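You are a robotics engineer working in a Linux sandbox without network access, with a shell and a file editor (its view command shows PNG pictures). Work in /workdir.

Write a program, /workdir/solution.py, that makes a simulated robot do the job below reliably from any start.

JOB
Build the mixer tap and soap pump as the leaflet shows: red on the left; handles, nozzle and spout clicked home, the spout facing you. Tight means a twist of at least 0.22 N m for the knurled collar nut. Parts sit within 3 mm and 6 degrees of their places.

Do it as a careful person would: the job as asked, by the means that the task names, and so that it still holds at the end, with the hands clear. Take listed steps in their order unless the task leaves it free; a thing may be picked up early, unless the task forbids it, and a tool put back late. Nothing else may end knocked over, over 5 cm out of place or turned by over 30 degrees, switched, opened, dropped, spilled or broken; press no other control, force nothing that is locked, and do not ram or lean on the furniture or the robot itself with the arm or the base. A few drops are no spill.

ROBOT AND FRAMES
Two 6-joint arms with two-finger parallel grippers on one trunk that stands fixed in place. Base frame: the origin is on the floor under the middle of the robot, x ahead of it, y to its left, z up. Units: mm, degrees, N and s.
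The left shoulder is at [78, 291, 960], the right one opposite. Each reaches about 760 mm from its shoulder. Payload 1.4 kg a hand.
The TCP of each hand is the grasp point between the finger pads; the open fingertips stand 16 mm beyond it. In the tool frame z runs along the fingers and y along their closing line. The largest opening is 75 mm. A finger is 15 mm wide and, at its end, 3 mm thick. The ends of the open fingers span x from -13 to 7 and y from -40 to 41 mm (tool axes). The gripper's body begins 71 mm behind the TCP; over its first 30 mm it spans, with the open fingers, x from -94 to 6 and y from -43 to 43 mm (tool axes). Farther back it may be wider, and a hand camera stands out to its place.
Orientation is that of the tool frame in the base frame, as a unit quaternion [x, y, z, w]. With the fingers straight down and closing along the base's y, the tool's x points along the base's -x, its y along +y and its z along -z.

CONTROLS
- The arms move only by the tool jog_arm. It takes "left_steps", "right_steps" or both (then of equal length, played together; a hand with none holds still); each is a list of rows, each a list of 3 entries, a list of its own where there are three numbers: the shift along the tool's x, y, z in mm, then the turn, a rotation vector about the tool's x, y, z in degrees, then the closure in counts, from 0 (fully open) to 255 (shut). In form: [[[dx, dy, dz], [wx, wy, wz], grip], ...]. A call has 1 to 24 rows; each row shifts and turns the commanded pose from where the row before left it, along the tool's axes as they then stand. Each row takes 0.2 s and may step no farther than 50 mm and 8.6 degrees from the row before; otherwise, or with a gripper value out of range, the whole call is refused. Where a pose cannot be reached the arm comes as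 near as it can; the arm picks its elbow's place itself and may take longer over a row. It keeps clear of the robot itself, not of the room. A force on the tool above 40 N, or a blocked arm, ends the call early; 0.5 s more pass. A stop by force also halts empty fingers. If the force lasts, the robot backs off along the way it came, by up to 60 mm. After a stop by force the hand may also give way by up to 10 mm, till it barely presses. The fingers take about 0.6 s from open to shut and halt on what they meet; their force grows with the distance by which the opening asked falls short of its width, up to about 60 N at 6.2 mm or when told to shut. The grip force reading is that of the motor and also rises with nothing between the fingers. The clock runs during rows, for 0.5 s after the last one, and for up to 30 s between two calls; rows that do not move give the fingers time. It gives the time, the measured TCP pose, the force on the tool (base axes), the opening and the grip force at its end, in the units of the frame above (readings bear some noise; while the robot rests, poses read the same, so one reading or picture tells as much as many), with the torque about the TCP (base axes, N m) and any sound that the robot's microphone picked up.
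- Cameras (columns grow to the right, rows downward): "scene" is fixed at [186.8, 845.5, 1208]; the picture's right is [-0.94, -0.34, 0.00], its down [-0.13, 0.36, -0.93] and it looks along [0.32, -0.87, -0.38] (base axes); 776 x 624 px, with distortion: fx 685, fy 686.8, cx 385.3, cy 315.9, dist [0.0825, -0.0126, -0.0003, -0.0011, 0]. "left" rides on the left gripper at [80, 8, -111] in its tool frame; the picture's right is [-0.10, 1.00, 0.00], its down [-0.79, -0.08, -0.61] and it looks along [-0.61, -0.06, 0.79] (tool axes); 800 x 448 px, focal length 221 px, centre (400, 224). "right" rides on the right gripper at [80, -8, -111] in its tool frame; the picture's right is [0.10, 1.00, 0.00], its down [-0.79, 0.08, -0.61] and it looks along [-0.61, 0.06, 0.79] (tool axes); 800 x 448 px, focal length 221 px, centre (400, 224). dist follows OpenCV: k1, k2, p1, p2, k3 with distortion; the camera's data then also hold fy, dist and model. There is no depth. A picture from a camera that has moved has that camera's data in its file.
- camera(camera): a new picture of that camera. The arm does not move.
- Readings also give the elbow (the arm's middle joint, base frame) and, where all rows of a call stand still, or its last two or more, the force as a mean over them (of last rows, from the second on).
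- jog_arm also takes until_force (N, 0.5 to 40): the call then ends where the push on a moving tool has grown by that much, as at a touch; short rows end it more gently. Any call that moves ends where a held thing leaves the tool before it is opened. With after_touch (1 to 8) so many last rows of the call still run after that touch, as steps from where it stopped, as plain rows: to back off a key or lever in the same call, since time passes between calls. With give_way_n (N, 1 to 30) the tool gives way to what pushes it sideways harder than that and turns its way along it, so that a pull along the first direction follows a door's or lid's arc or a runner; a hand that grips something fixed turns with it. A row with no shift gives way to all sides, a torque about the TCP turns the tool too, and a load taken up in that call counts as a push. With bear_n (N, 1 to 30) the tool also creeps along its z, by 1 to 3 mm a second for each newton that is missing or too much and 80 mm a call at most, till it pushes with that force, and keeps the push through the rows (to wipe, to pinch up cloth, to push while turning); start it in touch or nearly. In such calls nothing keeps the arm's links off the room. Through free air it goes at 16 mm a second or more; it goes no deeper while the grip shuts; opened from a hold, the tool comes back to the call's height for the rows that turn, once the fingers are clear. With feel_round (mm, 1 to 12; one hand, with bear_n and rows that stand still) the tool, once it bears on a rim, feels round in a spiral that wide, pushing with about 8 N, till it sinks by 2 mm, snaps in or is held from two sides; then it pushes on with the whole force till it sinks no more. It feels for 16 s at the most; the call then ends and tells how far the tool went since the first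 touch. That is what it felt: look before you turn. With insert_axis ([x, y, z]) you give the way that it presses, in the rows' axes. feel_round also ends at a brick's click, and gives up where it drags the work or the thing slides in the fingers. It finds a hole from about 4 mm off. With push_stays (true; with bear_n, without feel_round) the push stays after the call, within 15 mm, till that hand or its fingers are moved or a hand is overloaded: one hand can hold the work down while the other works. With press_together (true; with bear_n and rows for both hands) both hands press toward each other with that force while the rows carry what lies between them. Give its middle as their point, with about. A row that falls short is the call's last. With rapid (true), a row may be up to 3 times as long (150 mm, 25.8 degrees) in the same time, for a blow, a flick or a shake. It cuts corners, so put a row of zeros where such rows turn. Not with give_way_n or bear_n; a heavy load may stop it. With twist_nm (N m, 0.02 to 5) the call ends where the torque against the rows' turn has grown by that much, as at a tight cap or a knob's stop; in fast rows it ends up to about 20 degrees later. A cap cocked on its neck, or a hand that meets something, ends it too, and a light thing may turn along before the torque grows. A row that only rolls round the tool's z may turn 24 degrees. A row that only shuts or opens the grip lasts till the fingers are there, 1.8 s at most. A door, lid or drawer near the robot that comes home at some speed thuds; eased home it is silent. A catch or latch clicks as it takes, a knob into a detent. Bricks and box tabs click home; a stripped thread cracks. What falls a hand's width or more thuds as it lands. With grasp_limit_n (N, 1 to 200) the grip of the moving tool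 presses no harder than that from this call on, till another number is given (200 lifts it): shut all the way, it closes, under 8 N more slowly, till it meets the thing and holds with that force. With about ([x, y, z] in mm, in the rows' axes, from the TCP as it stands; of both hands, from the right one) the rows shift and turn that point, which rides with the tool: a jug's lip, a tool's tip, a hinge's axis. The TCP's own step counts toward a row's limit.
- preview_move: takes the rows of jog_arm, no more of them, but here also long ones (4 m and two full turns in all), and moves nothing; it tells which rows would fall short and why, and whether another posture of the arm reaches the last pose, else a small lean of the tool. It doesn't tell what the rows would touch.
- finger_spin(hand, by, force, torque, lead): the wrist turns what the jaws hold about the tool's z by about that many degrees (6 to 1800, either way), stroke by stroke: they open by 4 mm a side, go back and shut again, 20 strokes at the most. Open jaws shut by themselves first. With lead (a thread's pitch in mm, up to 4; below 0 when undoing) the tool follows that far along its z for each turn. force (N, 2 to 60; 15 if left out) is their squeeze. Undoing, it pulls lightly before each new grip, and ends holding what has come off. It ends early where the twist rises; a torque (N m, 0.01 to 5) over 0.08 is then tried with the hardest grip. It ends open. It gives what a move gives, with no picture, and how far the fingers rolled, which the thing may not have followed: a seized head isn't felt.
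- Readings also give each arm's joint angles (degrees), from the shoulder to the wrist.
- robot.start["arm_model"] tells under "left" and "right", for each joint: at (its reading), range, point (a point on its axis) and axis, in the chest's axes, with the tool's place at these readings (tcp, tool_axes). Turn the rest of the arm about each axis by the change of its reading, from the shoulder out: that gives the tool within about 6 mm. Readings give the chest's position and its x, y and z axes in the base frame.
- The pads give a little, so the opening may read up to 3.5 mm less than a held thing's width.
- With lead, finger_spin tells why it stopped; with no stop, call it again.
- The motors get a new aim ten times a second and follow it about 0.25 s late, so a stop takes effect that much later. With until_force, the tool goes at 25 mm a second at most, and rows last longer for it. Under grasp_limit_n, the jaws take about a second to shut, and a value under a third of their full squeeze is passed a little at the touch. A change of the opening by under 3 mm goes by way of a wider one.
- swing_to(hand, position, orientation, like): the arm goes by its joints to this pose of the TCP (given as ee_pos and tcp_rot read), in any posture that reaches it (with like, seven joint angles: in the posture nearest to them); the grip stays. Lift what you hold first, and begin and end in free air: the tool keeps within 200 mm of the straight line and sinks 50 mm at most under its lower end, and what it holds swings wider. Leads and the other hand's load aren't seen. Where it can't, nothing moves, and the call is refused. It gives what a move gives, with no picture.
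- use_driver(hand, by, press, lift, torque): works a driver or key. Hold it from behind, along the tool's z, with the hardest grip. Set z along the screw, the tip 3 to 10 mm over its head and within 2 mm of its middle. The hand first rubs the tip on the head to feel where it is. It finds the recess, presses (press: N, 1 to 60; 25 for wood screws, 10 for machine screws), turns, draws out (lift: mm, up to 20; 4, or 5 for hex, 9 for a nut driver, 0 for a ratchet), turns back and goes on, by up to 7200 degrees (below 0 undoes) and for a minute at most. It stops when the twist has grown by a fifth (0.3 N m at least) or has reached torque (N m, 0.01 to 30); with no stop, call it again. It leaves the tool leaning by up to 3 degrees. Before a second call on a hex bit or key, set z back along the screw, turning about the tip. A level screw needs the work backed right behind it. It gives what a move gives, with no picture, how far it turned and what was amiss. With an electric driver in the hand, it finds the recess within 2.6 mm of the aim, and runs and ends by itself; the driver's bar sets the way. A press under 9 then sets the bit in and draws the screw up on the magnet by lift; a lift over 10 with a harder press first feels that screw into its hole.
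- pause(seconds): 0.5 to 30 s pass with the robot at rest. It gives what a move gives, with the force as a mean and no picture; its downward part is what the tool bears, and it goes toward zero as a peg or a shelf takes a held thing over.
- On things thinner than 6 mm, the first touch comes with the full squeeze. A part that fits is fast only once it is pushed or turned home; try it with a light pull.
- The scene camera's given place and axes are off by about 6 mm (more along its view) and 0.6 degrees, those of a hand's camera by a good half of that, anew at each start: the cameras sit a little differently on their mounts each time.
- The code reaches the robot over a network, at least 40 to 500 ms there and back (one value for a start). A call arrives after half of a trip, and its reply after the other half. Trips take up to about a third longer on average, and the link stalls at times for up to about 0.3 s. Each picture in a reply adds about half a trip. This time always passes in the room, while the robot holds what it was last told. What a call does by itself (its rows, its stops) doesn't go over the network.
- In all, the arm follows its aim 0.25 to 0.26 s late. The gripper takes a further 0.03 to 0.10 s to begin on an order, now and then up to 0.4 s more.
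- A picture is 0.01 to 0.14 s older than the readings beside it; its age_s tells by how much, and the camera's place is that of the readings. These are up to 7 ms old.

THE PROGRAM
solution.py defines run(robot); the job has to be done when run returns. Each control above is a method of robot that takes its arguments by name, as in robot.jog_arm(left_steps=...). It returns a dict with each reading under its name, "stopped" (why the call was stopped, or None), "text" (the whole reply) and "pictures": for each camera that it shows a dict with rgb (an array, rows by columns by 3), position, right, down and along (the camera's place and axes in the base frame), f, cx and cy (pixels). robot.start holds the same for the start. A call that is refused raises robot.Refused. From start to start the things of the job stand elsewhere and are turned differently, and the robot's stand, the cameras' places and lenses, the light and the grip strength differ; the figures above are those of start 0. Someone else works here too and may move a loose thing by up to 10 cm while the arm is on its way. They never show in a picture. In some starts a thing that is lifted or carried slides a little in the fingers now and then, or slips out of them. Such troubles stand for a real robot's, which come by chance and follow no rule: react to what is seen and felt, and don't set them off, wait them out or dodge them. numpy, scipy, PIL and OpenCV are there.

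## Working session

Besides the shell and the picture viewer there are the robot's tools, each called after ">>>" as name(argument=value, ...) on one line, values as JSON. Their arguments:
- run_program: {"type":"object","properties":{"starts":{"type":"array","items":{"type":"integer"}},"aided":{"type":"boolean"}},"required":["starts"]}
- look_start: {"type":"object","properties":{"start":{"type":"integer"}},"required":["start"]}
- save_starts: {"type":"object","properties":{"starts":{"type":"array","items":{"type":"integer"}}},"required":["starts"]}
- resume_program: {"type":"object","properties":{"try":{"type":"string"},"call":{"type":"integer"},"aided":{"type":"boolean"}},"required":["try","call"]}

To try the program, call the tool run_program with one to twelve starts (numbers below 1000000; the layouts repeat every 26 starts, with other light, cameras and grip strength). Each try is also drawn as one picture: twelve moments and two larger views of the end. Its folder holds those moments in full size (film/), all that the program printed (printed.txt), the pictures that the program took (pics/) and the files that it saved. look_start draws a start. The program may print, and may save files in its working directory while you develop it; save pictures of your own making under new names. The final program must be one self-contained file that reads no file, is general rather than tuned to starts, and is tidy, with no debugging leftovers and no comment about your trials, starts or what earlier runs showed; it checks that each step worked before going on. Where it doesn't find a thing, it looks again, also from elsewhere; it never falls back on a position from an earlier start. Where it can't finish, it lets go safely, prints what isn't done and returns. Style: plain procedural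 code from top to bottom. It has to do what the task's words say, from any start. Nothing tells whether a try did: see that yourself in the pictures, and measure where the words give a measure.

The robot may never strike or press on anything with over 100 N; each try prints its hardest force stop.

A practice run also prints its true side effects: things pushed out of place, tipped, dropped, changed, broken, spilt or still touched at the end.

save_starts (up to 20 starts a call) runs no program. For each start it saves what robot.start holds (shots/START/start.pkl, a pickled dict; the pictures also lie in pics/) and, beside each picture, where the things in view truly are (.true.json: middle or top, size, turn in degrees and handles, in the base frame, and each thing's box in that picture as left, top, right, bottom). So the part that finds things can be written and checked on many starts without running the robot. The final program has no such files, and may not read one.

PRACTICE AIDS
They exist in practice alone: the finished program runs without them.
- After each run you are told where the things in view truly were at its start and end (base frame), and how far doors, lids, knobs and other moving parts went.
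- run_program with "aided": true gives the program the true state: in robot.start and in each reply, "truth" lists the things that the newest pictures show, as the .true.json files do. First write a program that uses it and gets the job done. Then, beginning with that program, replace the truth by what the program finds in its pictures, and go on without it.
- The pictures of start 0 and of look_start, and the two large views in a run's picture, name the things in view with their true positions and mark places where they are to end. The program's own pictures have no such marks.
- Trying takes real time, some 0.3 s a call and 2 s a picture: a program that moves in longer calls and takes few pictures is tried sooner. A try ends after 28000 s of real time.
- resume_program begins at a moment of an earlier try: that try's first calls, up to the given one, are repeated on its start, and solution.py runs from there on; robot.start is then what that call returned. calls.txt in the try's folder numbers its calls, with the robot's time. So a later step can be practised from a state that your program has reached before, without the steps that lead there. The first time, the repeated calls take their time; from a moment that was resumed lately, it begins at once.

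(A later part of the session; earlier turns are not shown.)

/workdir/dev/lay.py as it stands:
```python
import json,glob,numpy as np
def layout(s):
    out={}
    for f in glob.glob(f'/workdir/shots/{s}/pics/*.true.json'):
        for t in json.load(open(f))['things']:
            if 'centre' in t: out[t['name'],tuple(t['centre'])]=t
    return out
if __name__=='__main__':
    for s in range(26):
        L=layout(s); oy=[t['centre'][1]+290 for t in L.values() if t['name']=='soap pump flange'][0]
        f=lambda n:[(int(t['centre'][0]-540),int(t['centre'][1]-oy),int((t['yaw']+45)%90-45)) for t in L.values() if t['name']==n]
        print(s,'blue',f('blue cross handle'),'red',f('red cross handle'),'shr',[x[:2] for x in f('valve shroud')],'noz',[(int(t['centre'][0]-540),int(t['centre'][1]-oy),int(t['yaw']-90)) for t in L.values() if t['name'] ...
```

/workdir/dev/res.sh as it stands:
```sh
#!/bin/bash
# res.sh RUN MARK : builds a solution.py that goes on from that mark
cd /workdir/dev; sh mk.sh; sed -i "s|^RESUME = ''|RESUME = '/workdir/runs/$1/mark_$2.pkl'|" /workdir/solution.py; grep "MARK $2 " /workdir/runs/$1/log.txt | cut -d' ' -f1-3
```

```bash
cd /workdir/dev; cat src/g_find.py
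```

```text
# ---------------------------------------------------------------- finding the parts

# What parts may lie on: two corners, the height, and how much brightness counts beside colour to tell them from it.
MAT, DECK = ((-270, -555), (260, 430), TABLE, 0.0), ((-58, -213), (58, 123), 0.0, 0.3)


def cells_of(surface, step):
    (x0, y0), (x1, y1), level, _ = surface
    xs, ys = np.arange(x0, x1 + 1, step), np.arange(y0, y1 + 1, step)
    return grid(xs, ys, [level]).reshape(len(xs), len(ys), 3)


def chroma(rgb):
    """How much redder and bluer than green pixels are, and how bright, as logarithms."""
    red, green, blue = np.moveaxis(np.log(rgb + np.float32(10)), -1, 0)
    return np.stack([red - green, blue - green, green], -1)


def brassiness(colours):
    return np.mean(colours[..., 0] - colours[..., 1] > 0.75, -1)


def screened(view, surface, clouds):
    """The view with the clouds masked and with its signs: 1 where something lies on the surface, -1 where it is bare."""
    above = [cloud for cloud in clouds if cloud[:, 2].max() > surface[2] + 1]
    colours = chroma(view['rgb']) * np.float32([1, 1, surface[3]])
    view = masked(view, view['mask'] | stencil(view['camera'], above + view['other_arm'], 2))
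    cells = cells_of(surface, 5)
    uv = project(view['camera'], cells)
    shown = ~pixel(view['mask'], uv)
    core = shown & np.all(np.abs(cells - cells.mean((0, 1))) <= np.ptp(cells, axis=(0, 1)) * 0.38, 2)
    view['signs'] = np.zeros(SIZE[::-1], np.float16)
    if core.sum() > 30:
        odd = np.linalg.norm(colours - np.median(pixel(colours, uv[core]), 0), axis=2) / 0.27
        bare = ndimage.binary_opening(shown & (pixel(odd, uv) < 0.4), np.ones((3, 3)))
        if bare.any():
            view['signs'][:] = np.clip(4 * odd - 2, -1, 1) * (stencil(view['camera'], [cells[bare]]) & ~view['mask'])
    return view


def nearness(view, points):
    """How much a view tells about each point: 1 at best, 0 where it is hidden or far."""
    far = np.linalg.norm(points - view['camera'][:3, 3], axis=-1)
    return np.minimum(1, (250 / far) ** 2) * (far < 480) * ~pixel(view['mask'], project(view['camera'], points))


def spots_on(surface, views):
    """The patches of a surface over which screened views show something, each as its cells with a margin."""
    cells = cells_of(surface, 3)
    taken = np.zeros(cells.shape[:2], bool)
    for height in (6, 13, 21):
        points, total, weight = cells + Z * height, 0, 0.1
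        for view in views:
            signs, share = pixel(view['signs'], project(view['camera'], points)), nearness(view, points)
            total, weight = total + share * signs, weight + share * (signs != 0)
        taken |= total > 0.4 * weight
    labels, count = ndimage.label(ndimage.binary_dilation(ndimage.binary_opening(taken, np.ones((3, 3))), iterations=2))
    return [cells[labels == label] for label in range(1, count + 1)]


def filling(view, part, T, shifts):
    """For each shift of the part: how well its silhouette is filled in a screened view, with bare ground round it."""
    inside = stencil(view['camera'], clouds_at(part, T))
    rim = (cv2.dilate(inside.astype(np.uint8), np.ones((9, 9))) > cv2.dilate(inside.astype(np.uint8), np.ones((3, 3))))
    middle = apply(T, part['middle'])
    offsets, score = project(view['camera'], middle + shifts) - project(view['camera'], middle), 0
    for region, sign in ((inside, 0.5), (rim, -0.5)):
        uv = cv2.findNonZero(region.astype(np.uint8))
        if uv is not None:
            uv = uv[np.arange(120) * 7919 % len(uv), 0]
            score = score + sign * pixel(view['signs'], uv + offsets[:, None]).mean(1, dtype=float)
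    return score


def colours_of(view, part, T):
    """The chroma of the pixels that show the part."""
    return chroma(view['rgb'][stencil(view['camera'], clouds_at(part, T)) & ~view['mask']])


def note_tint(view, part):
    """Keeps the clearest sign so far of the part's colour mark: above 0 for red, below 0 for blue."""
    colours = colours_of(view, part, part['pose'])
    if len(colours) > 150:
        red, blue = (colours[:, :2] - STATE[view['hand']]['cast']).T
        tint = np.mean((red > 0.3) & (red + blue > 0.25)) - 3 * np.mean((blue > 0.15) & (blue - red > 0.35))
        part['tint'] = max(part['tint'], tint, key=abs)


def note_cast(views):
    """Learns a camera's colour cast from the grey deck."""
    cells = grid([-45, 45], np.arange(-140, 121, 10), [0])
    greys = []
    for view in views:
        uv = project(view['camera'], cells)
        greys += list(chroma(pixel(view['rgb'], uv))[~pixel(view['mask'], uv) & ~hidden(cells, view['camera'][:3, 3], TAP)])
    STATE[views[0]['hand']]['cast'] = np.median(greys, 0)[:2]


def likeness(view, part, T):
    """How much a screened view looks like the part at this pose: by outline, silhouette, underside and metal."""
    score = match(view, body_of(part, T)) + 0.5 * np.sum(filling(view, part, T, np.zeros((1, 3))))
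    if T[2, 2] < -0.99:
        score += 0.3 * (match(view, placed(shape(rims=part['shape']['rims'][:1]), T)) - 0.35)
    colours = colours_of(view, part, T)
    if len(colours) and part['kind'] not in ('rack', 'spout'):
        brass = brassiness(colours)
        score -= max(0, 0.6 - 2 * brass) if part['brass'] else brass
    return score


def best_views(views, points, count=3):
    """The views that tell most about some points, and their shares."""
    shares = np.array([nearness(view, points).mean() for view in views])
    best = [i for i in np.argsort(-shares)[:count] if shares[i] > 0.05]
    return [views[i] for i in best], shares[best] / (shares[best].sum() + 0.08)


def identify(views, cells, kind, tumbled):
    """For each rest of a kind of part, the score and the part that best explain a spot in screened views."""
    middle, part = cells.mean(0), new_part(kind, None)
    views, shares = best_views(views, cells + Z * 12)
    key = (kind, tumbled, len(cells) // 30, *np.round(middle / 4), *[id(view['rgb']) for view in views])
    if key in STATE['identified']:
        return STATE['identified'][key]
    found = STATE['identified'][key] = []
    for axes in [axes for axes, _ in part['rests'] if views and (tumbled or axes[2, 2] > 0.999)]:
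        starts = []
        for yaw in yaws_of(part, axes, 6 if kind in ('rack', 'spout') else 15):
            T = resting(part, turn(Z * yaw) @ axes, middle)
            scores = shares @ [sweep(view, body_of(part, T), pose(cells - middle), 1.3, 4.0)
                               + 0.5 * filling(view, part, T, cells - middle) for view in views]
            starts.append((scores.max(), shifted(T, cells[scores.argmax()] - middle)))
        T = max(starts, key=lambda start: start[0])[1]
        T = refine(views, part['shape'], T, pose(apply(T, part['middle'])),
                   [0.01, 0.01, 8 if len(starts) > 1 else 0.01, 4, 4, 0.01], (3, 2.5, 2), spacing=1.5)[0]
        found.append((shares @ [likeness(view, part, T) for view in views], new_part(kind, T)))
    return found


def in_hole(views, kind, poses):
    """The score and the part that best fit the views among poses in a hole of the rack or of the tap."""
    part, cover = new_part(kind, poses[0]), joined(assembly(), *map(body_of, loose('rack')))
    top = np.vstack(clouds_at(part, poses[0]))[:, 2].max()
    views, shares = best_views(views, poses[0][:3, 3] * [1, 1, 0] + np.outer([(top + poses[0][2, 3]) / 2, top], Z), 5)
    shifts, options = pose(grid(*[np.arange(-3, 3.1, 1.5)] * 2, [0])), []
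    for T in poses:
        shown = shares * [len(edge_samples(view, body_of(part, T), cover, 3.0)[0]) for view in views]
        scores = np.array([sweep(view, body_of(part, T), shifts, 0.7, 3.0, cover).max() for view in views])
        options.append((shown @ (scores - 0.15), 1.5 * shown @ scores / (shown.sum() + 2), T))
    _, score, T = max(options, key=lambda option: option[0])
    return score, dict(part, pose=T, in_hole=True)


def loose(kind):
    return [part for part in STATE['loose'] if part['kind'] == kind]


def lacking(kind):
    """How many parts of a kind are neither built in nor known to lie somewhere."""
    return KINDS[kind]['count'] - sum(part['kind'] == kind for part in STATE['loose'] + STATE['built'])


def forget(part, near):
    STATE['loose'] = [other for other in STATE['loose'] if other is not part]
    STATE['hint'] = near


def hunches(views, kinds, tumbled, seat):
    """What the views show where no known thing is: scores and parts, the best first."""
    room, found = things(), []
    rivals = [kind for kind, k in KINDS.items() if loose('rack') and kind not in kinds + ['rack'] and not k['berth']
              and (loose(kind) or lacking(kind))]
    least, most = (1500, 4000) if kinds == ['rack'] else (300, 2500) if kinds == ['spout'] else (0, 900)
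    for surface in (MAT, DECK) if tumbled else (MAT,):
        clear = [screened(view, surface, clouds_of(room)) for view in views]
        for cells in spots_on(surface, clear):
            if least < len(cells) < most:
                wanted = sum([identify(clear, cells, kind, tumbled) for kind in kinds], [])
                if any(score > 0.33 for score, _ in wanted):
                    others = sum([identify(clear, cells, kind, False) for kind in rivals], [])
                    score, part = max(wanted + others, key=lambda hunch: hunch[0])
                    if distances(np.vstack(clouds_at(part, part['pose'])), room).min() > -6:
                        found.append((score, part))
                        say('   hunch', len(cells), middle_of(found[-1][1]), *['%s/%.0f %.2f' % (p['kind'], np.degrees(np.arccos(np.clip(p['pose'][2, 2], -1, 1))), s) for s, p in sorted(wanted + others, key=lambda f: -f[0])[:3]])  #D
    for kind in kinds:
        for rack in loose('rack') if KINDS[kind]['berth'] else ():
            yaws = yaws_of(KINDS[kind], np.eye(3), 4)
            found.append(in_hole(views, kind, rack['pose'] @ pose(KINDS[kind]['berth'], spin(Z, yaws) @ KINDS[kind]['lean'])))
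            say('   berth', kind, round(found[-1][0], 2), heading_of(found[-1][1]['pose'][:3, 0]))  #D
        if seat is not None:
            found.append(in_hole(views, kind, seat))
            say('   seat', kind, round(found[-1][0], 2), found[-1][1]['pose'][2, 3])  #D
    return sorted([hunch for hunch in found if hunch[0] > 0.33], key=lambda hunch: -hunch[0])


def look_at(point, views=()):
    """A picture of a point by the hand that gets the best sight of it, from another side than the views; or None."""
    room, options = things(), []
    earlier = np.array([-Z] + [unit(view['camera'][:3, 3] - point) for view in views if nearness(view, point) > 0.4])
    around = point + np.vstack([grid([-14, 14], [-14, 14], [0]), Z * 8])
    for hand, side in SIDE.items():
        for off, tilt, far in grid([-85, -55, -28, 0, 28, 55, 85], [0, 15, 30, 45], [180, 220, 270, 340]):
            heading = outward(hand, point) + off
            axes, sight = aim(heading, tilt), aim(heading, tilt + 14)[:, 2]
            T = pose(point - far * sight - axes @ STATE[hand]['mount'][:3, 3], axes)
            novelty = min(np.degrees(np.arccos(min(1, np.max(earlier @ -sight)))), 30)
            if T[2, 3] > TABLE + 75 and reachable(hand, T, 36):
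                options.append((novelty / 3 - far / 20 - tilt / 8 - abs(off) / 25 + side * point[1] / 80, hand, T))
    best = (-np.inf, None, None)
    for score, hand, T in sorted(options, key=lambda option: -option[0]):
        if score > best[0] and clearance(hand, [T], 75, joined(room, STATE['unknown'])) > 28:
            score -= 14 * np.mean(hidden(around, (T @ STATE[hand]['mount'])[:3, 3], room))
            best = max(best, (score, hand, T), key=lambda option: option[0])
    _, hand, T = best
    if hand is None:
        return None
    go_home(OTHER[hand])
    travel(hand, T, 75)
    return look(hand)


def unseen_place(views, tried):
    """The place on the table or the deck round which most is left to be seen, near the last hint; or None."""
    cells = np.vstack([cells_of(surface, 30)[1:].reshape(-1, 3) for surface in (MAT, DECK)]) + Z * 12
    cells, room = cells[(cells[:, 0] < 215) & (cells[:, 1] < 400)], things()
    cells = cells[~hidden(cells, Z * 1e5, room)]
    seen = sum(nearness(view, cells) * ~hidden(cells, view['camera'][:3, 3], room) for view in views)
    seen = seen + sum(np.linalg.norm(cells - point, axis=1) < 40 for point in tried)
    cells = cells[np.broadcast_to(seen, len(cells)) < 0.6]
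    worth = 1 / (1 + np.sum((cells - STATE['hint'])[:, :2] ** 2, 1) / 100 ** 2)
    return cells[np.argmax(worth ** 0.5 * ((np.linalg.norm(cells[:, None] - cells, axis=2) < 100) @ worth))] if len(cells) else None


def room_for(kind, poses):
    """The room that a part may take up at any of these poses, however it is turned about the upright."""
    points = np.vstack(KINDS[kind]['clouds'])
    radius = np.hypot(points[:, 0], points[:, 1]).max()
    return rod([poses[0][:3, 3], poses[-1][:3, 3] + Z * points[:, 2].max()], [radius, radius])


def unknown_room(kinds, seat):
    """Where tall things that have not been found yet may stand."""
    if lacking('rack'):
        return box((-200, -600, TABLE), (200, 400, 160))
    berths = [room_for(kind, [loose('rack')[0]['pose'] @ pose(k['berth'])]) for kind, k in KINDS.items()
              if k['berth'] and lacking(kind)]
    return joined(*berths, *[room_for(kind, seat) for kind in kinds if seat is not None])


def remember(part, views):
    STATE['loose'].append(part)
    for view in best_views(views, middle_of(part)[None])[0] if part['count'] > 1 else ():
        note_tint(view, part)
    say('FOUND', part['kind'], part['pose'][:3, 3], 'tilt %.0f yaw %.0f tint %.2f' % (np.degrees(np.arccos(np.clip(part['pose'][2, 2], -1, 1))), heading_of(part['pose'][:3, 0]), part['tint']))  #D


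def search(kinds, views=(), tumbled=True, seat=None):
    """Looks round until no part of these kinds is lacking or everything has been seen. Gives the views.

    A hunch is looked at closely, up to twice, unless it is plain. A faint one is taken when nothing better turns up.
    """
    views, tried, STATE['identified'] = list(views), [], {}
    for _ in range(40):
        kinds = [kind for kind in kinds if lacking(kind)]
        target, faint, known, STATE['unknown'] = None, [], len(STATE['loose']), unknown_room(kinds, seat)
        for score, part in hunches(views, kinds, tumbled, seat) if views and kinds else ():
            middle = middle_of(part)
            looks = min(2, sum(np.linalg.norm((point - middle)[:2]) < 45 for point in tried))
            plain = (0.6, 0.5, 0.45) if part['in_hole'] else (9, 0.7, 0.48) if tumbled else (0.62, 0.55, 0.48)
            score += 0.1 * (looks == 2 and np.linalg.norm((middle - STATE['hint'])[:2]) < 60)
            twins = [other for other in loose(part['kind']) if np.linalg.norm(middle_of(other) - middle) < 130]
            if not lacking(part['kind']):
                if part['kind'] not in kinds and score > 0.7 and len(twins) == 1:
                    twins[0]['pose'] = part['pose']
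            elif score > plain[looks]:
                remember(part, views)
            elif part['kind'] in kinds and looks == 2:
                faint.append(part)
            elif part['kind'] in kinds and target is None:
                target = middle
        if len(STATE['loose']) > known:
            continue
        target = unseen_place(views, tried) if target is None and kinds else target
        if target is not None:
            say('LOOK', kinds, target)  #D
            tried.append(target)
            views += filter(None, [look_at(target, views)])
        elif faint:
            remember(faint[0], views)
        else:
            break
    return views


def locate(view, part, span):
    """The pose of a loose part near where it is thought to be; None if it is hidden. Forgets a part that is not there."""
    T, steps, frame = part['pose'], np.arange(-span, span + 0.1), pose(middle_of(part))
    cover = joined(*map(body_of, loose('rack')), assembly(), FURNITURE)
    shown, whole = [len(edge_samples(view, body_of(part), screen, 2.0)[0]) for screen in (cover, shape())]
    if shown < max(30, 0.3 * whole) and not part['in_hole'] or shown < 30:
        return None
    yaws = np.arange(-12, 13, 3) if len(yaws_of(part, T, 15)) > 1 and not part['in_hole'] else [0]
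    sixes = grid([0], [0], yaws, steps, steps, [0])
    scores = sweep(view, body_of(part), motions_in(frame, sixes), 1.0, 1.5, cover) - 0.002 * np.linalg.norm(sixes, axis=1)
    start = motions_in(frame, sixes[[scores.argmax()]])[0] @ T
    spread = [0.002, 0.002, 20 if len(yaws) > 1 else 0.002, 20, 20, 0.02]
    T = refine([view], part['shape'], start, frame, spread, (3, 2.5, 2, 2), cover, 1.0, expected=T)[0]
    score = match(view, body_of(part, T), cover)
    say('   locate', part['kind'], gap(frame, T @ inv(part['pose']) @ frame)[2:5], round(score, 2))  #D
    if score < 0.22 and shown < 0.6 * whole and not part['in_hole']:
        return None
    if score < 0.22:
        forget(part, frame[:3, 3])
        raise Unfinished(f"the {part['kind']} was not where it had been")
    if part['count'] > 1:
        sighted = dict(part, pose=T)
        note_tint(view, sighted)
        part['tint'] = sighted['tint']
    return T
```

```bash
cd /workdir/dev; cat src/b_tparts.py src/dbg.py src/d_motion.py
```

```text
# ---------------------------------------------------------------- the parts

CARTRIDGE = turned([(11.9, 0), (11.9, 23), (7.2, 23), (7.2, 38), (4.2, 38), (4.2, 51)],
                   [(11.9, 0), (11.9, 4), (11.9, 23), (7.2, 23), (7.2, 30), (7.2, 35.5), (7.2, 37.7), (4.0, 51)])
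NUT = turned([(21.2, 0), (21.2, 13.3), (20.3, 14.2)],
             [(16.3, 0), (21.2, 0.3), (21.2, 13.3), (20.3, 14.2), (7.8, 14.2)])
SHROUD = turned([(24.4, 0), (24.4, 18.1), (17.3, 23.5), (8, 25.2)],
                [(22, 0), (24.4, 0), (24.4, 18.1), (17.3, 23.5), (8, 25.2)])
RING = turned([(21.1, 0), (21.1, 11.2), (19.7, 13.1)],
              [(17.6, 0), (21.1, 0), (21.1, 11.2), (19.7, 13.1), (10.6, 13.1)])
BUSH = turned([(12.2, 0), (12.2, 26), (17, 26), (17, 35)], [(10, 0), (12.2, 0.7), (17, 26), (17, 35), (11.1, 35)])
SPOKE = joined(rod([[x, 0, 16.8] for x in (11.8, 24.1, 27, 30.8, 32.7)], [4.7, 3.8, 6.1, 6.1, 3.3]),
               shape(rims=[[x, 0, 16.8, 1, 0, 0, 6.1] for x in (27, 30.8)]))
HANDLE = joined(turned([(11.8, 0), (11.8, 24.5), (10.4, 27.1)],
                       [(4.8, 0), (11.8, 0), (11.8, 24.5), (10.4, 27.1), (7.7, 27.5)]),
                *[placed(SPOKE, pose(axes=turn(Z * angle))) for angle in (0, 90, 180, 270)])
NOZZLE = joined(turned([(12.5, 0), (12.5, 21.7), (10.7, 24.1)], [(4.8, 0), (12.5, 0), (12.5, 21.7), (10.7, 24.1)]),
                rod([[12.5, 0, 18.4], [47, 0, 18.4], [53, 0, 12.6]], [3, 3, 3]))
FLANGE = turned([(11.5, 0), (11.5, 22.8), (19.9, 22.8), (19.9, 29.4), (14.5, 29.4), (14.5, 44)],
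                [(11.5, 0.5), (19.9, 22.8), (19.9, 29.4), (14.5, 31.6), (14.5, 44), (9.8, 44)])
PUMP = turned([(3.6, 0), (3.6, 12), (8, 17), (8, 52.6), (12.6, 52.6), (12.6, 63.4), (6.4, 63.4), (6.4, 67.9),
               (4.2, 67.9), (4.2, 79)], [(12.6, 52.6), (12.6, 63.4), (6.4, 64.5), (6.4, 67.9), (4.2, 79)])
ARCH = [[55.4 * (1 - np.cos(a)), 0, 151 + 55.4 * np.sin(a)] for a in np.radians(np.arange(0, 181, 15))]
SPOUT = joined(turned([(6.6, 2.8), (8.4, 5), (8.4, 45), (12.4, 45), (12.4, 49)],
                      [(6.6, 2.8), (8.4, 11.1), (8.4, 19), (12.4, 45), (12.4, 49)]),
               rod([[0, 0, 49], *ARCH, [110.8, 0, 140]], [8.9] * 15),
               placed(turned([(10.3, 126), (10.3, 140)], [(10.3, 126), (10.3, 140)]), pose(X * 110.8)))
RACK = joined(block((-98, -28, 8), (-42, 28, 30.8)), block((-28, -28, 8), (28, 28, 61)),
              block((46, -28, 8), (102, 28, 50.6)), box((-102, -32, 0), (106, 32, 8)), box((-15, -56, 0), (15, 56, 4)))

ANY = np.arange(0, 360, 10)


def hold(height, width, sides=ANY, ahead=0, play=18, merit=0, skew=0, depth=0):
    """Where the pads can grip a part: how high, how far ahead of its axis, from which sides and with what play.

    Skew turns the hand off the line to the axis, and depth is how much farther than usual the fingers reach.
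    """
    return dict(height=height, width=width, sides=sides, ahead=ahead, play=play, merit=merit, skew=skew, depth=depth)


def kind_of(s, middle, holds, rests, count=1, period=10, brass=False, lift=35, steepest=50, berth=None, lean=0):
    """What is known of a kind of part.

    The first hold is the one that leaves the part free to go into its seat, at a tilt of up to steepest.
    A rest is a way in which it can lie on the table (a turn from upright) and how far it may lean and still
    fall that way. It looks the same after a turn by period. Its berth is its place in the rack, where it has a lean.
    """
    return dict(shape=s, clouds=clouds_of(s), middle=Z * middle, holds=holds, count=count, period=period, brass=brass,
                rests=[(turn(vector), slack) for vector, slack in rests], lift=lift, steepest=steepest, berth=berth,
                lean=turn(Y * lean))


KNOB_HOLDS = [hold(16.8, 12.2, ANY[::9], ahead, 10, -6 - abs(skew) / 3, skew)
              for ahead, skew in [(28.5, 0)] + [(-28.5, skew) for skew in (0, 15, -15, 30, -30)]]
FLAT_RESTS = [(Y * 0, 40), (Y * 90, 10), (Y * 180, 0)]
KINDS = {
    'cartridge': kind_of(CARTRIDGE, 14, [hold(35.5, 14.4), hold(12, 23.8, merit=-4)],
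                         [(Y * 0, 20), (Y * 90, 20)], count=2, brass=True),
    'nut': kind_of(NUT, 7, [hold(9.5, 42.4), hold(4.7, 42.4)], FLAT_RESTS, count=2, brass=True),
    'shroud': kind_of(SHROUD, 16, [hold(11.5, 48.8)], FLAT_RESTS, count=2),
    'ring': kind_of(RING, 7, [hold(9.5, 42.2), hold(3.6, 42.2)], FLAT_RESTS),
    'bush': kind_of(BUSH, 22, [hold(33, 34), hold(10, 24.4, merit=-2)], [(Y * 0, 20), (Y * 80, 30), (Y * 180, 0)]),
    'handle': kind_of(HANDLE, 17, [hold(16.5, 65.4, ANY[::9]), *KNOB_HOLDS],
                      [(Y * 0, 85), (Y * 180, 0), ((X + Y) * 29, 0), ((X + Y) * 97, 0)], count=2, period=90),
    'nozzle': kind_of(NOZZLE, 13, [hold(12.5, 25), hold(5, 25, merit=-3)],
                      [(Y * 0, 30), ((90, 9, -9), 20), ((-90, 9, 9), 20), (Y * 180, 0)], period=360),
    'flange': kind_of(FLANGE, 26, [hold(39.5, 29), hold(10, 23, merit=-2)],
                      [(Y * 0, 10), (Y * 68.5, 20), (Y * 115, 10), (Y * 180, 0)], steepest=60, berth=(-70, 0, 8)),
    'pump': kind_of(PUMP, 45, [hold(60.5, 25.2)], [(Y * 82, 20)], lift=70, steepest=65, berth=(0, 0, 8)),
    'spout': kind_of(SPOUT, 97, [hold(97, 17.8, play=26, depth=5)], [(X * 90, 10), (X * -90, 10)],
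                     period=360, lift=62, steepest=70, berth=(74, 0, 6), lean=2),
    'rack': kind_of(RACK, 20, [], [(Y * 0, 0)], period=360),
}


def new_part(kind, T):
    return dict(KINDS[kind], kind=kind, pose=T, tint=0.0, in_hole=False)


def body_of(part, T=None):
    return placed(part['shape'], part['pose'] if T is None else T)


def clouds_at(part, T):
    return [apply(T, cloud) for cloud in part['clouds']]


def middle_of(part):
    return apply(part['pose'], part['middle'])


def resting(part, axes, spot):
    """The pose with these axes at which the part's middle is over a spot and its lowest point is level with it."""
    lowest = np.min(np.vstack(part['clouds']) @ axes[2])
    return pose(np.r_[spot[:2] - axes[:2] @ part['middle'], spot[2] - lowest], axes)


def yaws_of(part, axes, step):
    """The turns about the upright that make the part look different when it lies with these axes."""
    period = part['period'] if abs(axes[2, 2]) > 0.999 else 360
    return np.arange(0, period, step) if period > 10 else np.zeros(1)


RESUME = ''  #D
def note(hand, options):  #D
    r = STATE['reply']; STATE['calls'] = STATE.get('calls', 0) + 1  #D
    STATE.setdefault('log', []).append(dict({k: v for k, v in r.items() if k != 'pictures'}, hand=hand, options=options, true=tool(hand), command=STATE[hand]['command'], call=STATE['calls']))  #D
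    T = tool(hand); extra = [l for l in r['text'].split('\n') if not l.startswith(('time_s', 'left_', 'right_', 'chest', 'truth', 'left joints', 'right joints'))]  #D
    say(' ', STATE['calls'], hand[0], r['time_s'], T[:3, 3].round(1), 'h%.0f t%.1f' % (heading_of(T[:3, 1]) - 90, np.degrees(np.arccos(-T[2, 2]))), 'lag', gap(STATE[hand]['command'], read_pose(r, hand))[3:].round(1), 'F', r.get(hand + '_mean force', r[hand + '_force']), 'M', r[hand + '_moment'], 'w', r[hand + '_gripper_width'], r[hand + '_finger_force'], options or '', r['stopped'] or '', ' | '.join(extra)[:300])  #D
def keep(view, picture):  #D
    STATE['calls'] = STATE.get('calls', 0) + 1; view['call'] = STATE['calls']  #D
    STATE.setdefault('views', []).append(dict(call=STATE['calls'], tag=STATE.get('tag'), hand=view['hand'], joints=view['joints'], width=opening(view['hand']), camera=view['camera'], picture=dict(picture, rgb=None)))  #D
def dump(name='state.pkl'):  #D
    pickle.dump({k: v for k, v in STATE.items() if k not in ('robot', 'grips') and (name == 'state.pkl' or k not in ('views', 'log'))} | {'reply': {k: v for k, v in STATE['reply'].items() if k != 'pictures'}, 'start_truth': STATE['robot'].start.get('truth')}, open(name, 'wb'))  #D
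def say(*a, **k):  #D
    if 'robot' in STATE and hasattr(STATE['robot'], 'jog_arm'):  #D
        with open('log.txt', 'a') as f: print(*a, **k, file=f)  #D
    else: print(*a, **k)  #D
def resume(robot, path):  #D
    STATE.clear(); STATE.update(pickle.load(open(path, 'rb'))); STATE.update(robot=robot, views=[], log=[], grips={}); STATE.setdefault('shaken', []); [p.update(KINDS[p['kind']]) for p in STATE['loose'] + STATE['built']]; STATE['reply'] = robot.start  #D
def mark(name):  #D
def tell(name='handle'):  #D
    for t in STATE['reply'].get('truth', []):  #D
        if name in t['name'] and 'centre' in t: say('      TRUTH', t['name'], np.array(t['centre']) - [540, 15, 795], 'tilt', t.get('tilt'), 'yaw', t.get('yaw'))  #D


# ---------------------------------------------------------------- moving and looking

def read_pose(reply, hand):
    return pose(reply[hand + '_ee_pos'], Rotation.from_quat(reply[hand + '_tcp_rot']).as_matrix())


def as_true(hand, T):
    return true_pose(hand, inverse(inv(STATE[hand]['stand']) @ T))


def tool(hand):
    """Where the tool is now."""
    return as_true(hand, read_pose(STATE['reply'], hand))


def opening(hand):
    return STATE['reply'][hand + '_gripper_width']


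def closure(width):
    return int(round(np.clip(255 * (1 - width / 75), 0, 255)))


def between(A, B, mm, degrees):
    """Poses on the straight way from A to B, at most so far apart."""
    rest = gap(A, B)
    count = int(np.ceil(max(np.linalg.norm(rest[3:]) / mm, np.linalg.norm(rest[:3]) / degrees, 1e-6)))
    return [A @ nudge(rest * (i + 1) / count) for i in range(count)]


def jog(hand, poses, grip=None, still=0, **options):
    """Plays one row for each pose, then some rows that stand still. Gives the last reply."""
    arm = STATE[hand]
    arm['grip'] = arm['grip'] if grip is None else grip
    rows = []
    for T in poses:
        T = arm['stand'] @ forward(joints_for(hand, T))
        for T in between(arm['command'], T, 48, 8.4):
            step = gap(arm['command'], T)
            rows.append([step[3:].tolist(), step[:3].tolist(), arm['grip']])
            arm['command'] = T
    rows += [[[0, 0, 0], [0, 0, 0], arm['grip']]] * still
    for first in range(0, len(rows), 24):
        STATE['reply'] = STATE['robot'].jog_arm(**{hand + '_steps': rows[first:first + 24]}, **options)
        note(hand, options)  #D
        STATE['sounds'] += re.findall('snap|pop|crack', STATE['reply']['text'])
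        if STATE['reply']['stopped'] or 'out of reach' in STATE['reply']['text']:
            arm['command'] = read_pose(STATE['reply'], hand)
            break
    return STATE['reply']


def move(hand, *targets, mm=35, degrees=7, **options):
    """Goes in straight lines through the targets, slowing down before the last."""
    poses = [as_true(hand, STATE[hand]['command'])]
    for target in targets:
        poses += between(poses[-1], target, mm, degrees)
    if len(poses) > 2:
        poses.insert(-1, poses[-2] @ nudge(0.7 * gap(poses[-2], poses[-1])))
    return jog(hand, poses[1:], **options)


def commanded(hand):
    return as_true(hand, STATE[hand]['command'])


def settle(hand, T, rise=10):
    """Comes down to a pose with every joint arriving from the same side, so that friction and play repeat."""
    start = true_pose(hand, joints_for(hand, shifted(T, Z * rise)) + [0.6, 0, 0, 0, -1, 1])
    way = between(commanded(hand), start, 15, 5)
    return jog(hand, way + [start, shifted(T, Z * 0.6 * rise), shifted(T, Z * 0.2 * rise), T], still=2)


def look(hand):
    picture = STATE['robot'].camera(camera=hand)['pictures'][hand]
    view = dict(make_view(hand, picture, opening(hand)), other_arm=clouds_of(arm_shape(OTHER[hand])))
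    keep(view, picture)  #D
    return view
```

```bash
cd /workdir/dev; export OMP_NUM_THREADS=1; for s in 63 61 67 62; do grep "MARK blue_handle " /workdir/runs/028_start$s/log.txt; done; ./res.sh 028_start63 blue_handle; (time SKIP=13 PLAN=1 python3 mock.py spout 2 7 11) 2>&1 | cut -c1-220
```

```text
MARK blue_handle 784 MB 216 cpu 166 threads 1 1 08:14
MARK blue_handle 718 MB 209 cpu 148 threads 1 1 08:13
MARK blue_handle 927 MB 212 cpu 240 threads 1 1 08:22
MARK blue_handle 915 MB 216 cpu 277 threads 1 1 08:22
MARK blue_handle 784
===== 2 The mixer tap and the soap pump are built. robot time 328 calls 68 cpu 13 longest 3.0
   PLAN spout left False [-219.98  297.24  -52.64] -> [-195.    147.    -52.64] hold 0 tilt 120 headings [-51, -90] lean 90
   PLAN spout left True [-195.    147.    -52.64] -> [ 0.  0. 30.] hold 0 tilt 60 headings [-90, -30] lean 0
   STRAIGHTEN 2 1 119.99999999999999 thought 119.99999999999999
   PLAN swivel right 120 tilt 60 headings [-30, 90]
   STRAIGHTEN 2 1 7.216206405286217e-16 thought 7.216206405286217e-16
===== 7 The mixer tap and the soap pump are built. robot time 328 calls 68 cpu 12 longest 3.0
   PLAN spout left False [-95.85 340.25 -52.64] -> [-201.5   116.    -52.64] hold 0 tilt 120 headings [-85, 60] lean 90
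   PLAN spout left True [-201.5   116.    -52.64] -> [ 0.  0. 30.] hold 0 tilt 60 headings [60, -30] lean 0
   STRAIGHTEN 2 1 -59.99999999999994 thought -59.99999999999994
   PLAN swivel left -60 tilt 60 headings [-30, -90]
   STRAIGHTEN 2 1 1.3871792216863392e-13 thought 1.3871792216863392e-13
===== 11 The mixer tap and the soap pump are built. robot time 332 calls 68 cpu 14 longest 4.2
   PLAN spout right False [-152.6   247.53  -52.64] -> [-195.   -147.    -52.64] hold 0 tilt 135 headings [24, 90] lean 90
   PLAN spout right True [-195.   -147.    -52.64] -> [ 0.  0. 30.] hold 0 tilt 60 headings [90, 20] lean 0
   STRAIGHTEN 2 1 -109.99999999999996 thought -109.99999999999996
   PLAN swivel left -110 tilt 70 headings [20, -90]
   STRAIGHTEN 2 1 -3.8951015294748456e-14 thought -3.8951015294748456e-14

real	0m40.215s
user	0m38.850s
sys	0m1.352s
```

>>> resume_program(try="028_start63", call=784)

```text
start 63: the program ran to its end; ended at 2852 s after 615 calls; force stops 0; side effects: none; picture: runs/029_start63/film.png
truly, at the start (base frame, mm): red tap cartridge middle [417.0, 112.0, 755.0], turned -66.0 degrees; valve shroud middle [531.0, 230.0, 742.0], turned -78.0 degrees; blue tap cartridge middle [380.0, 172.0, 755.0], turned -123.0 degrees; valve shroud middle [514.0, 77.0, 742.0], turned -63.0 degrees; spout bush middle [354.0, -497.0, 747.0], turned -100.0 degrees; spout trim ring middle [419.0, -472.0, 736.0], turned -89.0 degrees; soap pump flange middle [370.0, -375.0, 760.0], turned -90.0 degrees; soap pump middle [440.0, -375.0, 778.0], turned -90.0 degrees; knurled collar nut middle [417.0, 238.0, 737.0], turned -91.0 degrees; red cross handle middle [645.0, 228.0, 744.0], turned -48.0 degrees; knurled collar nut middle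 [403.0, 13.0, 737.0], turned -103.0 degrees; blue cross handle middle [634.0, 95.0, 744.0], turned -43.0 degrees; swivel spout middle [559.0, -413.0, 842.0], turned 50.0 degrees; soap nozzle middle [530.0, -508.0, 742.0], turned 96.0 degrees
truly, at the end (base frame, mm): valve shroud middle [541.0, -10.0, 857.0], turned -99.0 degrees; valve shroud middle [540.0, -160.0, 857.0], turned -53.0 degrees; spout trim ring middle [541.0, -85.0, 863.0], turned -49.0 degrees; soap pump flange middle [541.0, -255.0, 795.0], turned -69.0 degrees; soap pump middle [542.0, -255.0, 805.0], turned -69.0 degrees; red cross handle middle [541.0, -10.0, 885.0], turned 0.0 degrees; blue cross handle middle [541.0, -160.0, 885.0], turned -90.0 degrees; swivel spout middle [588.0, -60.0, 937.0], turned 117.0 degrees; soap nozzle middle [520.0, -256.0, 845.0], turned -89.0 degrees; concrete sample middle [380.0, -675.0, 738.0], turned -87.0 degrees
Stopped: the spout does not point the right way. Not done: spout
```

```bash
cd /workdir/dev; grep -nE "PLAN|STRAIGHTEN|MISHAP|FAILED|MARK|BASE|seen|leant|pop|miss|held" /workdir/runs/029_start63/log.txt | cut -c1-200 | head -90; cat /workdir/runs/029_start63/printed.txt | tail
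```

```text
1:MARK bearings 784 MB 97 cpu 2 threads 1 1 09:57
4:PLAN spout right True [ -27.18 -290.21  -59.02] -> [ 0.  0. 30.] hold 0 tilt 40 headings [-40, 30] lean 0
30:   held [ 0.21  0.66  3.51 -1.7   0.38 -0.39] [0.63 0.4 ] at [-6.5  -5.4  82.78] [0.4  1.27]
31:   miss [-0.83  1.04  0.   -8.4  -0.88  3.48]
35:   held [-0.03  0.19 -1.51  0.38 -0.14 -0.15] [0.63 0.38] at [ 0.97 -0.32 79.43] [0.08 0.01]
36:   miss [ 0.05 -0.02 -0.    0.6  -0.78  0.2 ]
40:   held [-0.05 -0.09 -0.09  0.15 -0.01 -0.15] [0.65 0.37] at [-0.05  0.28 78.53] [-0.07  0.08]
41:   miss [-0.07  0.04  0.   -0.09  0.33 -0.67]
53:   BASE 29.7 ['snap']
59:   seen spout 3 [0.45 0.47 0.46 0.48 0.5  0.51 0.5  0.46 0.42 0.4  0.38 0.36 0.36 0.35 0.34]
60:MARK spout_in 825 MB 148 cpu 18 threads 1 1 09:59
73:STRAIGHTEN 2 0.84 151.49999999999997 thought 146.93358094819672
74:MARK straighten0 833 MB 152 cpu 30 threads 1 1 10:00
75:PLAN swivel right 114 tilt 55 headings [-22, -268]
103:STRAIGHTEN 2 0.81 153.00000000000003 thought 39.261832416851306
104:MARK straighten1 854 MB 159 cpu 41 threads 1 1 10:01
105:PLAN swivel right 115 tilt 55 headings [-23, -268]
133:STRAIGHTEN 2 0.82 153.00000000000003 thought 38.88616571715484
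134:MARK straighten2 875 MB 159 cpu 53 threads 1 1 10:02
135:PLAN swivel right 115 tilt 55 headings [-23, -268]
164:STRAIGHTEN 2 0.81 151.49999999999997 thought 38.805139934407194
165:MARK straighten3 897 MB 159 cpu 66 threads 1 1 10:04
166:PLAN swivel right 114 tilt 55 headings [-22, -268]
194:STRAIGHTEN 2 0.82 153.00000000000003 thought 38.56100742843335
195:MARK straighten4 918 MB 159 cpu 77 threads 1 1 10:05
196:PLAN swivel right 115 tilt 55 headings [-23, -268]
225:STRAIGHTEN 2 0.83 153.00000000000003 thought 39.266655411206614
226:MARK straighten5 940 MB 159 cpu 89 threads 1 1 10:06
227:PLAN swivel right 115 tilt 55 headings [-23, -268]
255:STRAIGHTEN 2 0.8 153.00000000000003 thought 38.77298189049464
256:MARK straighten6 961 MB 159 cpu 100 threads 1 1 10:07
257:PLAN swivel right 115 tilt 55 headings [-23, -268]
285:STRAIGHTEN 2 0.85 153.00000000000003 thought 38.36795558285378
286:MARK straighten7 982 MB 159 cpu 111 threads 1 1 10:08
287:PLAN swivel right 115 tilt 55 headings [-23, -268]
315:STRAIGHTEN 2 0.84 153.00000000000003 thought 38.262911318930314
316:MARK straighten8 1003 MB 161 cpu 123 threads 1 1 10:09
317:PLAN swivel right 115 tilt 55 headings [-23, -268]
335:MISHAP the spout does not point the right way 1017
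346:STRAIGHTEN 2 0.81 151.49999999999997 thought 38.61035506779481
347:MARK straighten0 1024 MB 161 cpu 133 threads 1 1 10:10
348:PLAN swivel right 114 tilt 55 headings [-22, -268]
376:STRAIGHTEN 2 0.83 153.00000000000003 thought 38.58681076835574
377:MARK straighten1 1045 MB 161 cpu 145 threads 1 1 10:11
378:PLAN swivel right 115 tilt 55 headings [-23, -268]
406:STRAIGHTEN 2 0.8 151.49999999999997 thought 38.16259739396291
407:MARK straighten2 1066 MB 161 cpu 160 threads 1 1 10:13
408:PLAN swivel right 114 tilt 55 headings [-22, -268]
437:STRAIGHTEN 2 0.81 153.00000000000003 thought 39.33742975960945
438:MARK straighten3 1088 MB 162 cpu 172 threads 1 1 10:14
439:PLAN swivel right 115 tilt 55 headings [-23, -268]
467:STRAIGHTEN 2 0.78 151.49999999999997 thought 38.30414444523365
468:MARK straighten4 1109 MB 162 cpu 183 threads 1 1 10:16
469:PLAN swivel right 114 tilt 55 headings [-22, -268]
497:STRAIGHTEN 2 0.82 153.00000000000003 thought 38.983740956853076
498:MARK straighten5 1130 MB 162 cpu 196 threads 1 1 10:17
499:PLAN swivel right 115 tilt 55 headings [-23, -268]
527:STRAIGHTEN 2 0.81 153.00000000000003 thought 38.64809079889212
528:MARK straighten6 1151 MB 162 cpu 210 threads 1 1 10:18
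529:PLAN swivel right 115 tilt 55 headings [-23, -268]
557:STRAIGHTEN 2 0.78 153.00000000000003 thought 38.64481554449675
558:MARK straighten7 1172 MB 162 cpu 223 threads 1 1 10:19
559:PLAN swivel right 115 tilt 55 headings [-23, -268]
588:STRAIGHTEN 2 0.85 151.49999999999997 thought 38.719894973223596
589:MARK straighten8 1194 MB 162 cpu 238 threads 1 1 10:19
590:PLAN swivel right 114 tilt 55 headings [-22, -268]
608:MISHAP the spout does not point the right way 1208
619:STRAIGHTEN 2 0.77 151.49999999999997 thought 38.44677933800886
620:MARK straighten0 1215 MB 162 cpu 252 threads 1 1 10:20
621:PLAN swivel right 114 tilt 55 headings [-22, -268]
649:STRAIGHTEN 2 0.79 151.49999999999997 thought 38.36249189805217
650:MARK straighten1 1236 MB 162 cpu 266 threads 1 1 10:21
651:PLAN swivel right 114 tilt 55 headings [-22, -268]
679:STRAIGHTEN 2 0.82 153.00000000000003 thought 38.67673641114599
680:MARK straighten2 1257 MB 162 cpu 279 threads 1 1 10:22
681:PLAN swivel right 115 tilt 55 headings [-23, -268]
709:STRAIGHTEN 2 0.83 151.49999999999997 thought 38.771095652717605
710:MARK straighten3 1278 MB 162 cpu 292 threads 1 1 10:23
711:PLAN swivel right 114 tilt 55 headings [-22, -268]
739:STRAIGHTEN 2 0.79 153.00000000000003 thought 38.49988879996416
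740:MARK straighten4 1299 MB 162 cpu 306 threads 1 1 10:24
741:PLAN swivel right 115 tilt 55 headings [-23, -268]
770:STRAIGHTEN 2 0.76 153.00000000000003 thought 38.76210758408872
771:MARK straighten5 1321 MB 163 cpu 321 threads 1 1 10:25
772:PLAN swivel right 115 tilt 55 headings [-23, -268]
800:STRAIGHTEN 2 0.81 153.00000000000003 thought 38.67918677523531
801:MARK straighten6 1342 MB 163 cpu 335 threads 1 1 10:26
802:PLAN swivel right 115 tilt 55 headings [-23, -268]
830:STRAIGHTEN 2 0.8 151.49999999999997 thought 39.162416340980606
831:MARK straighten7 1363 MB 163 cpu 351 threads 1 1 10:27
Stopped: the spout does not point the right way. Not done: spout
```

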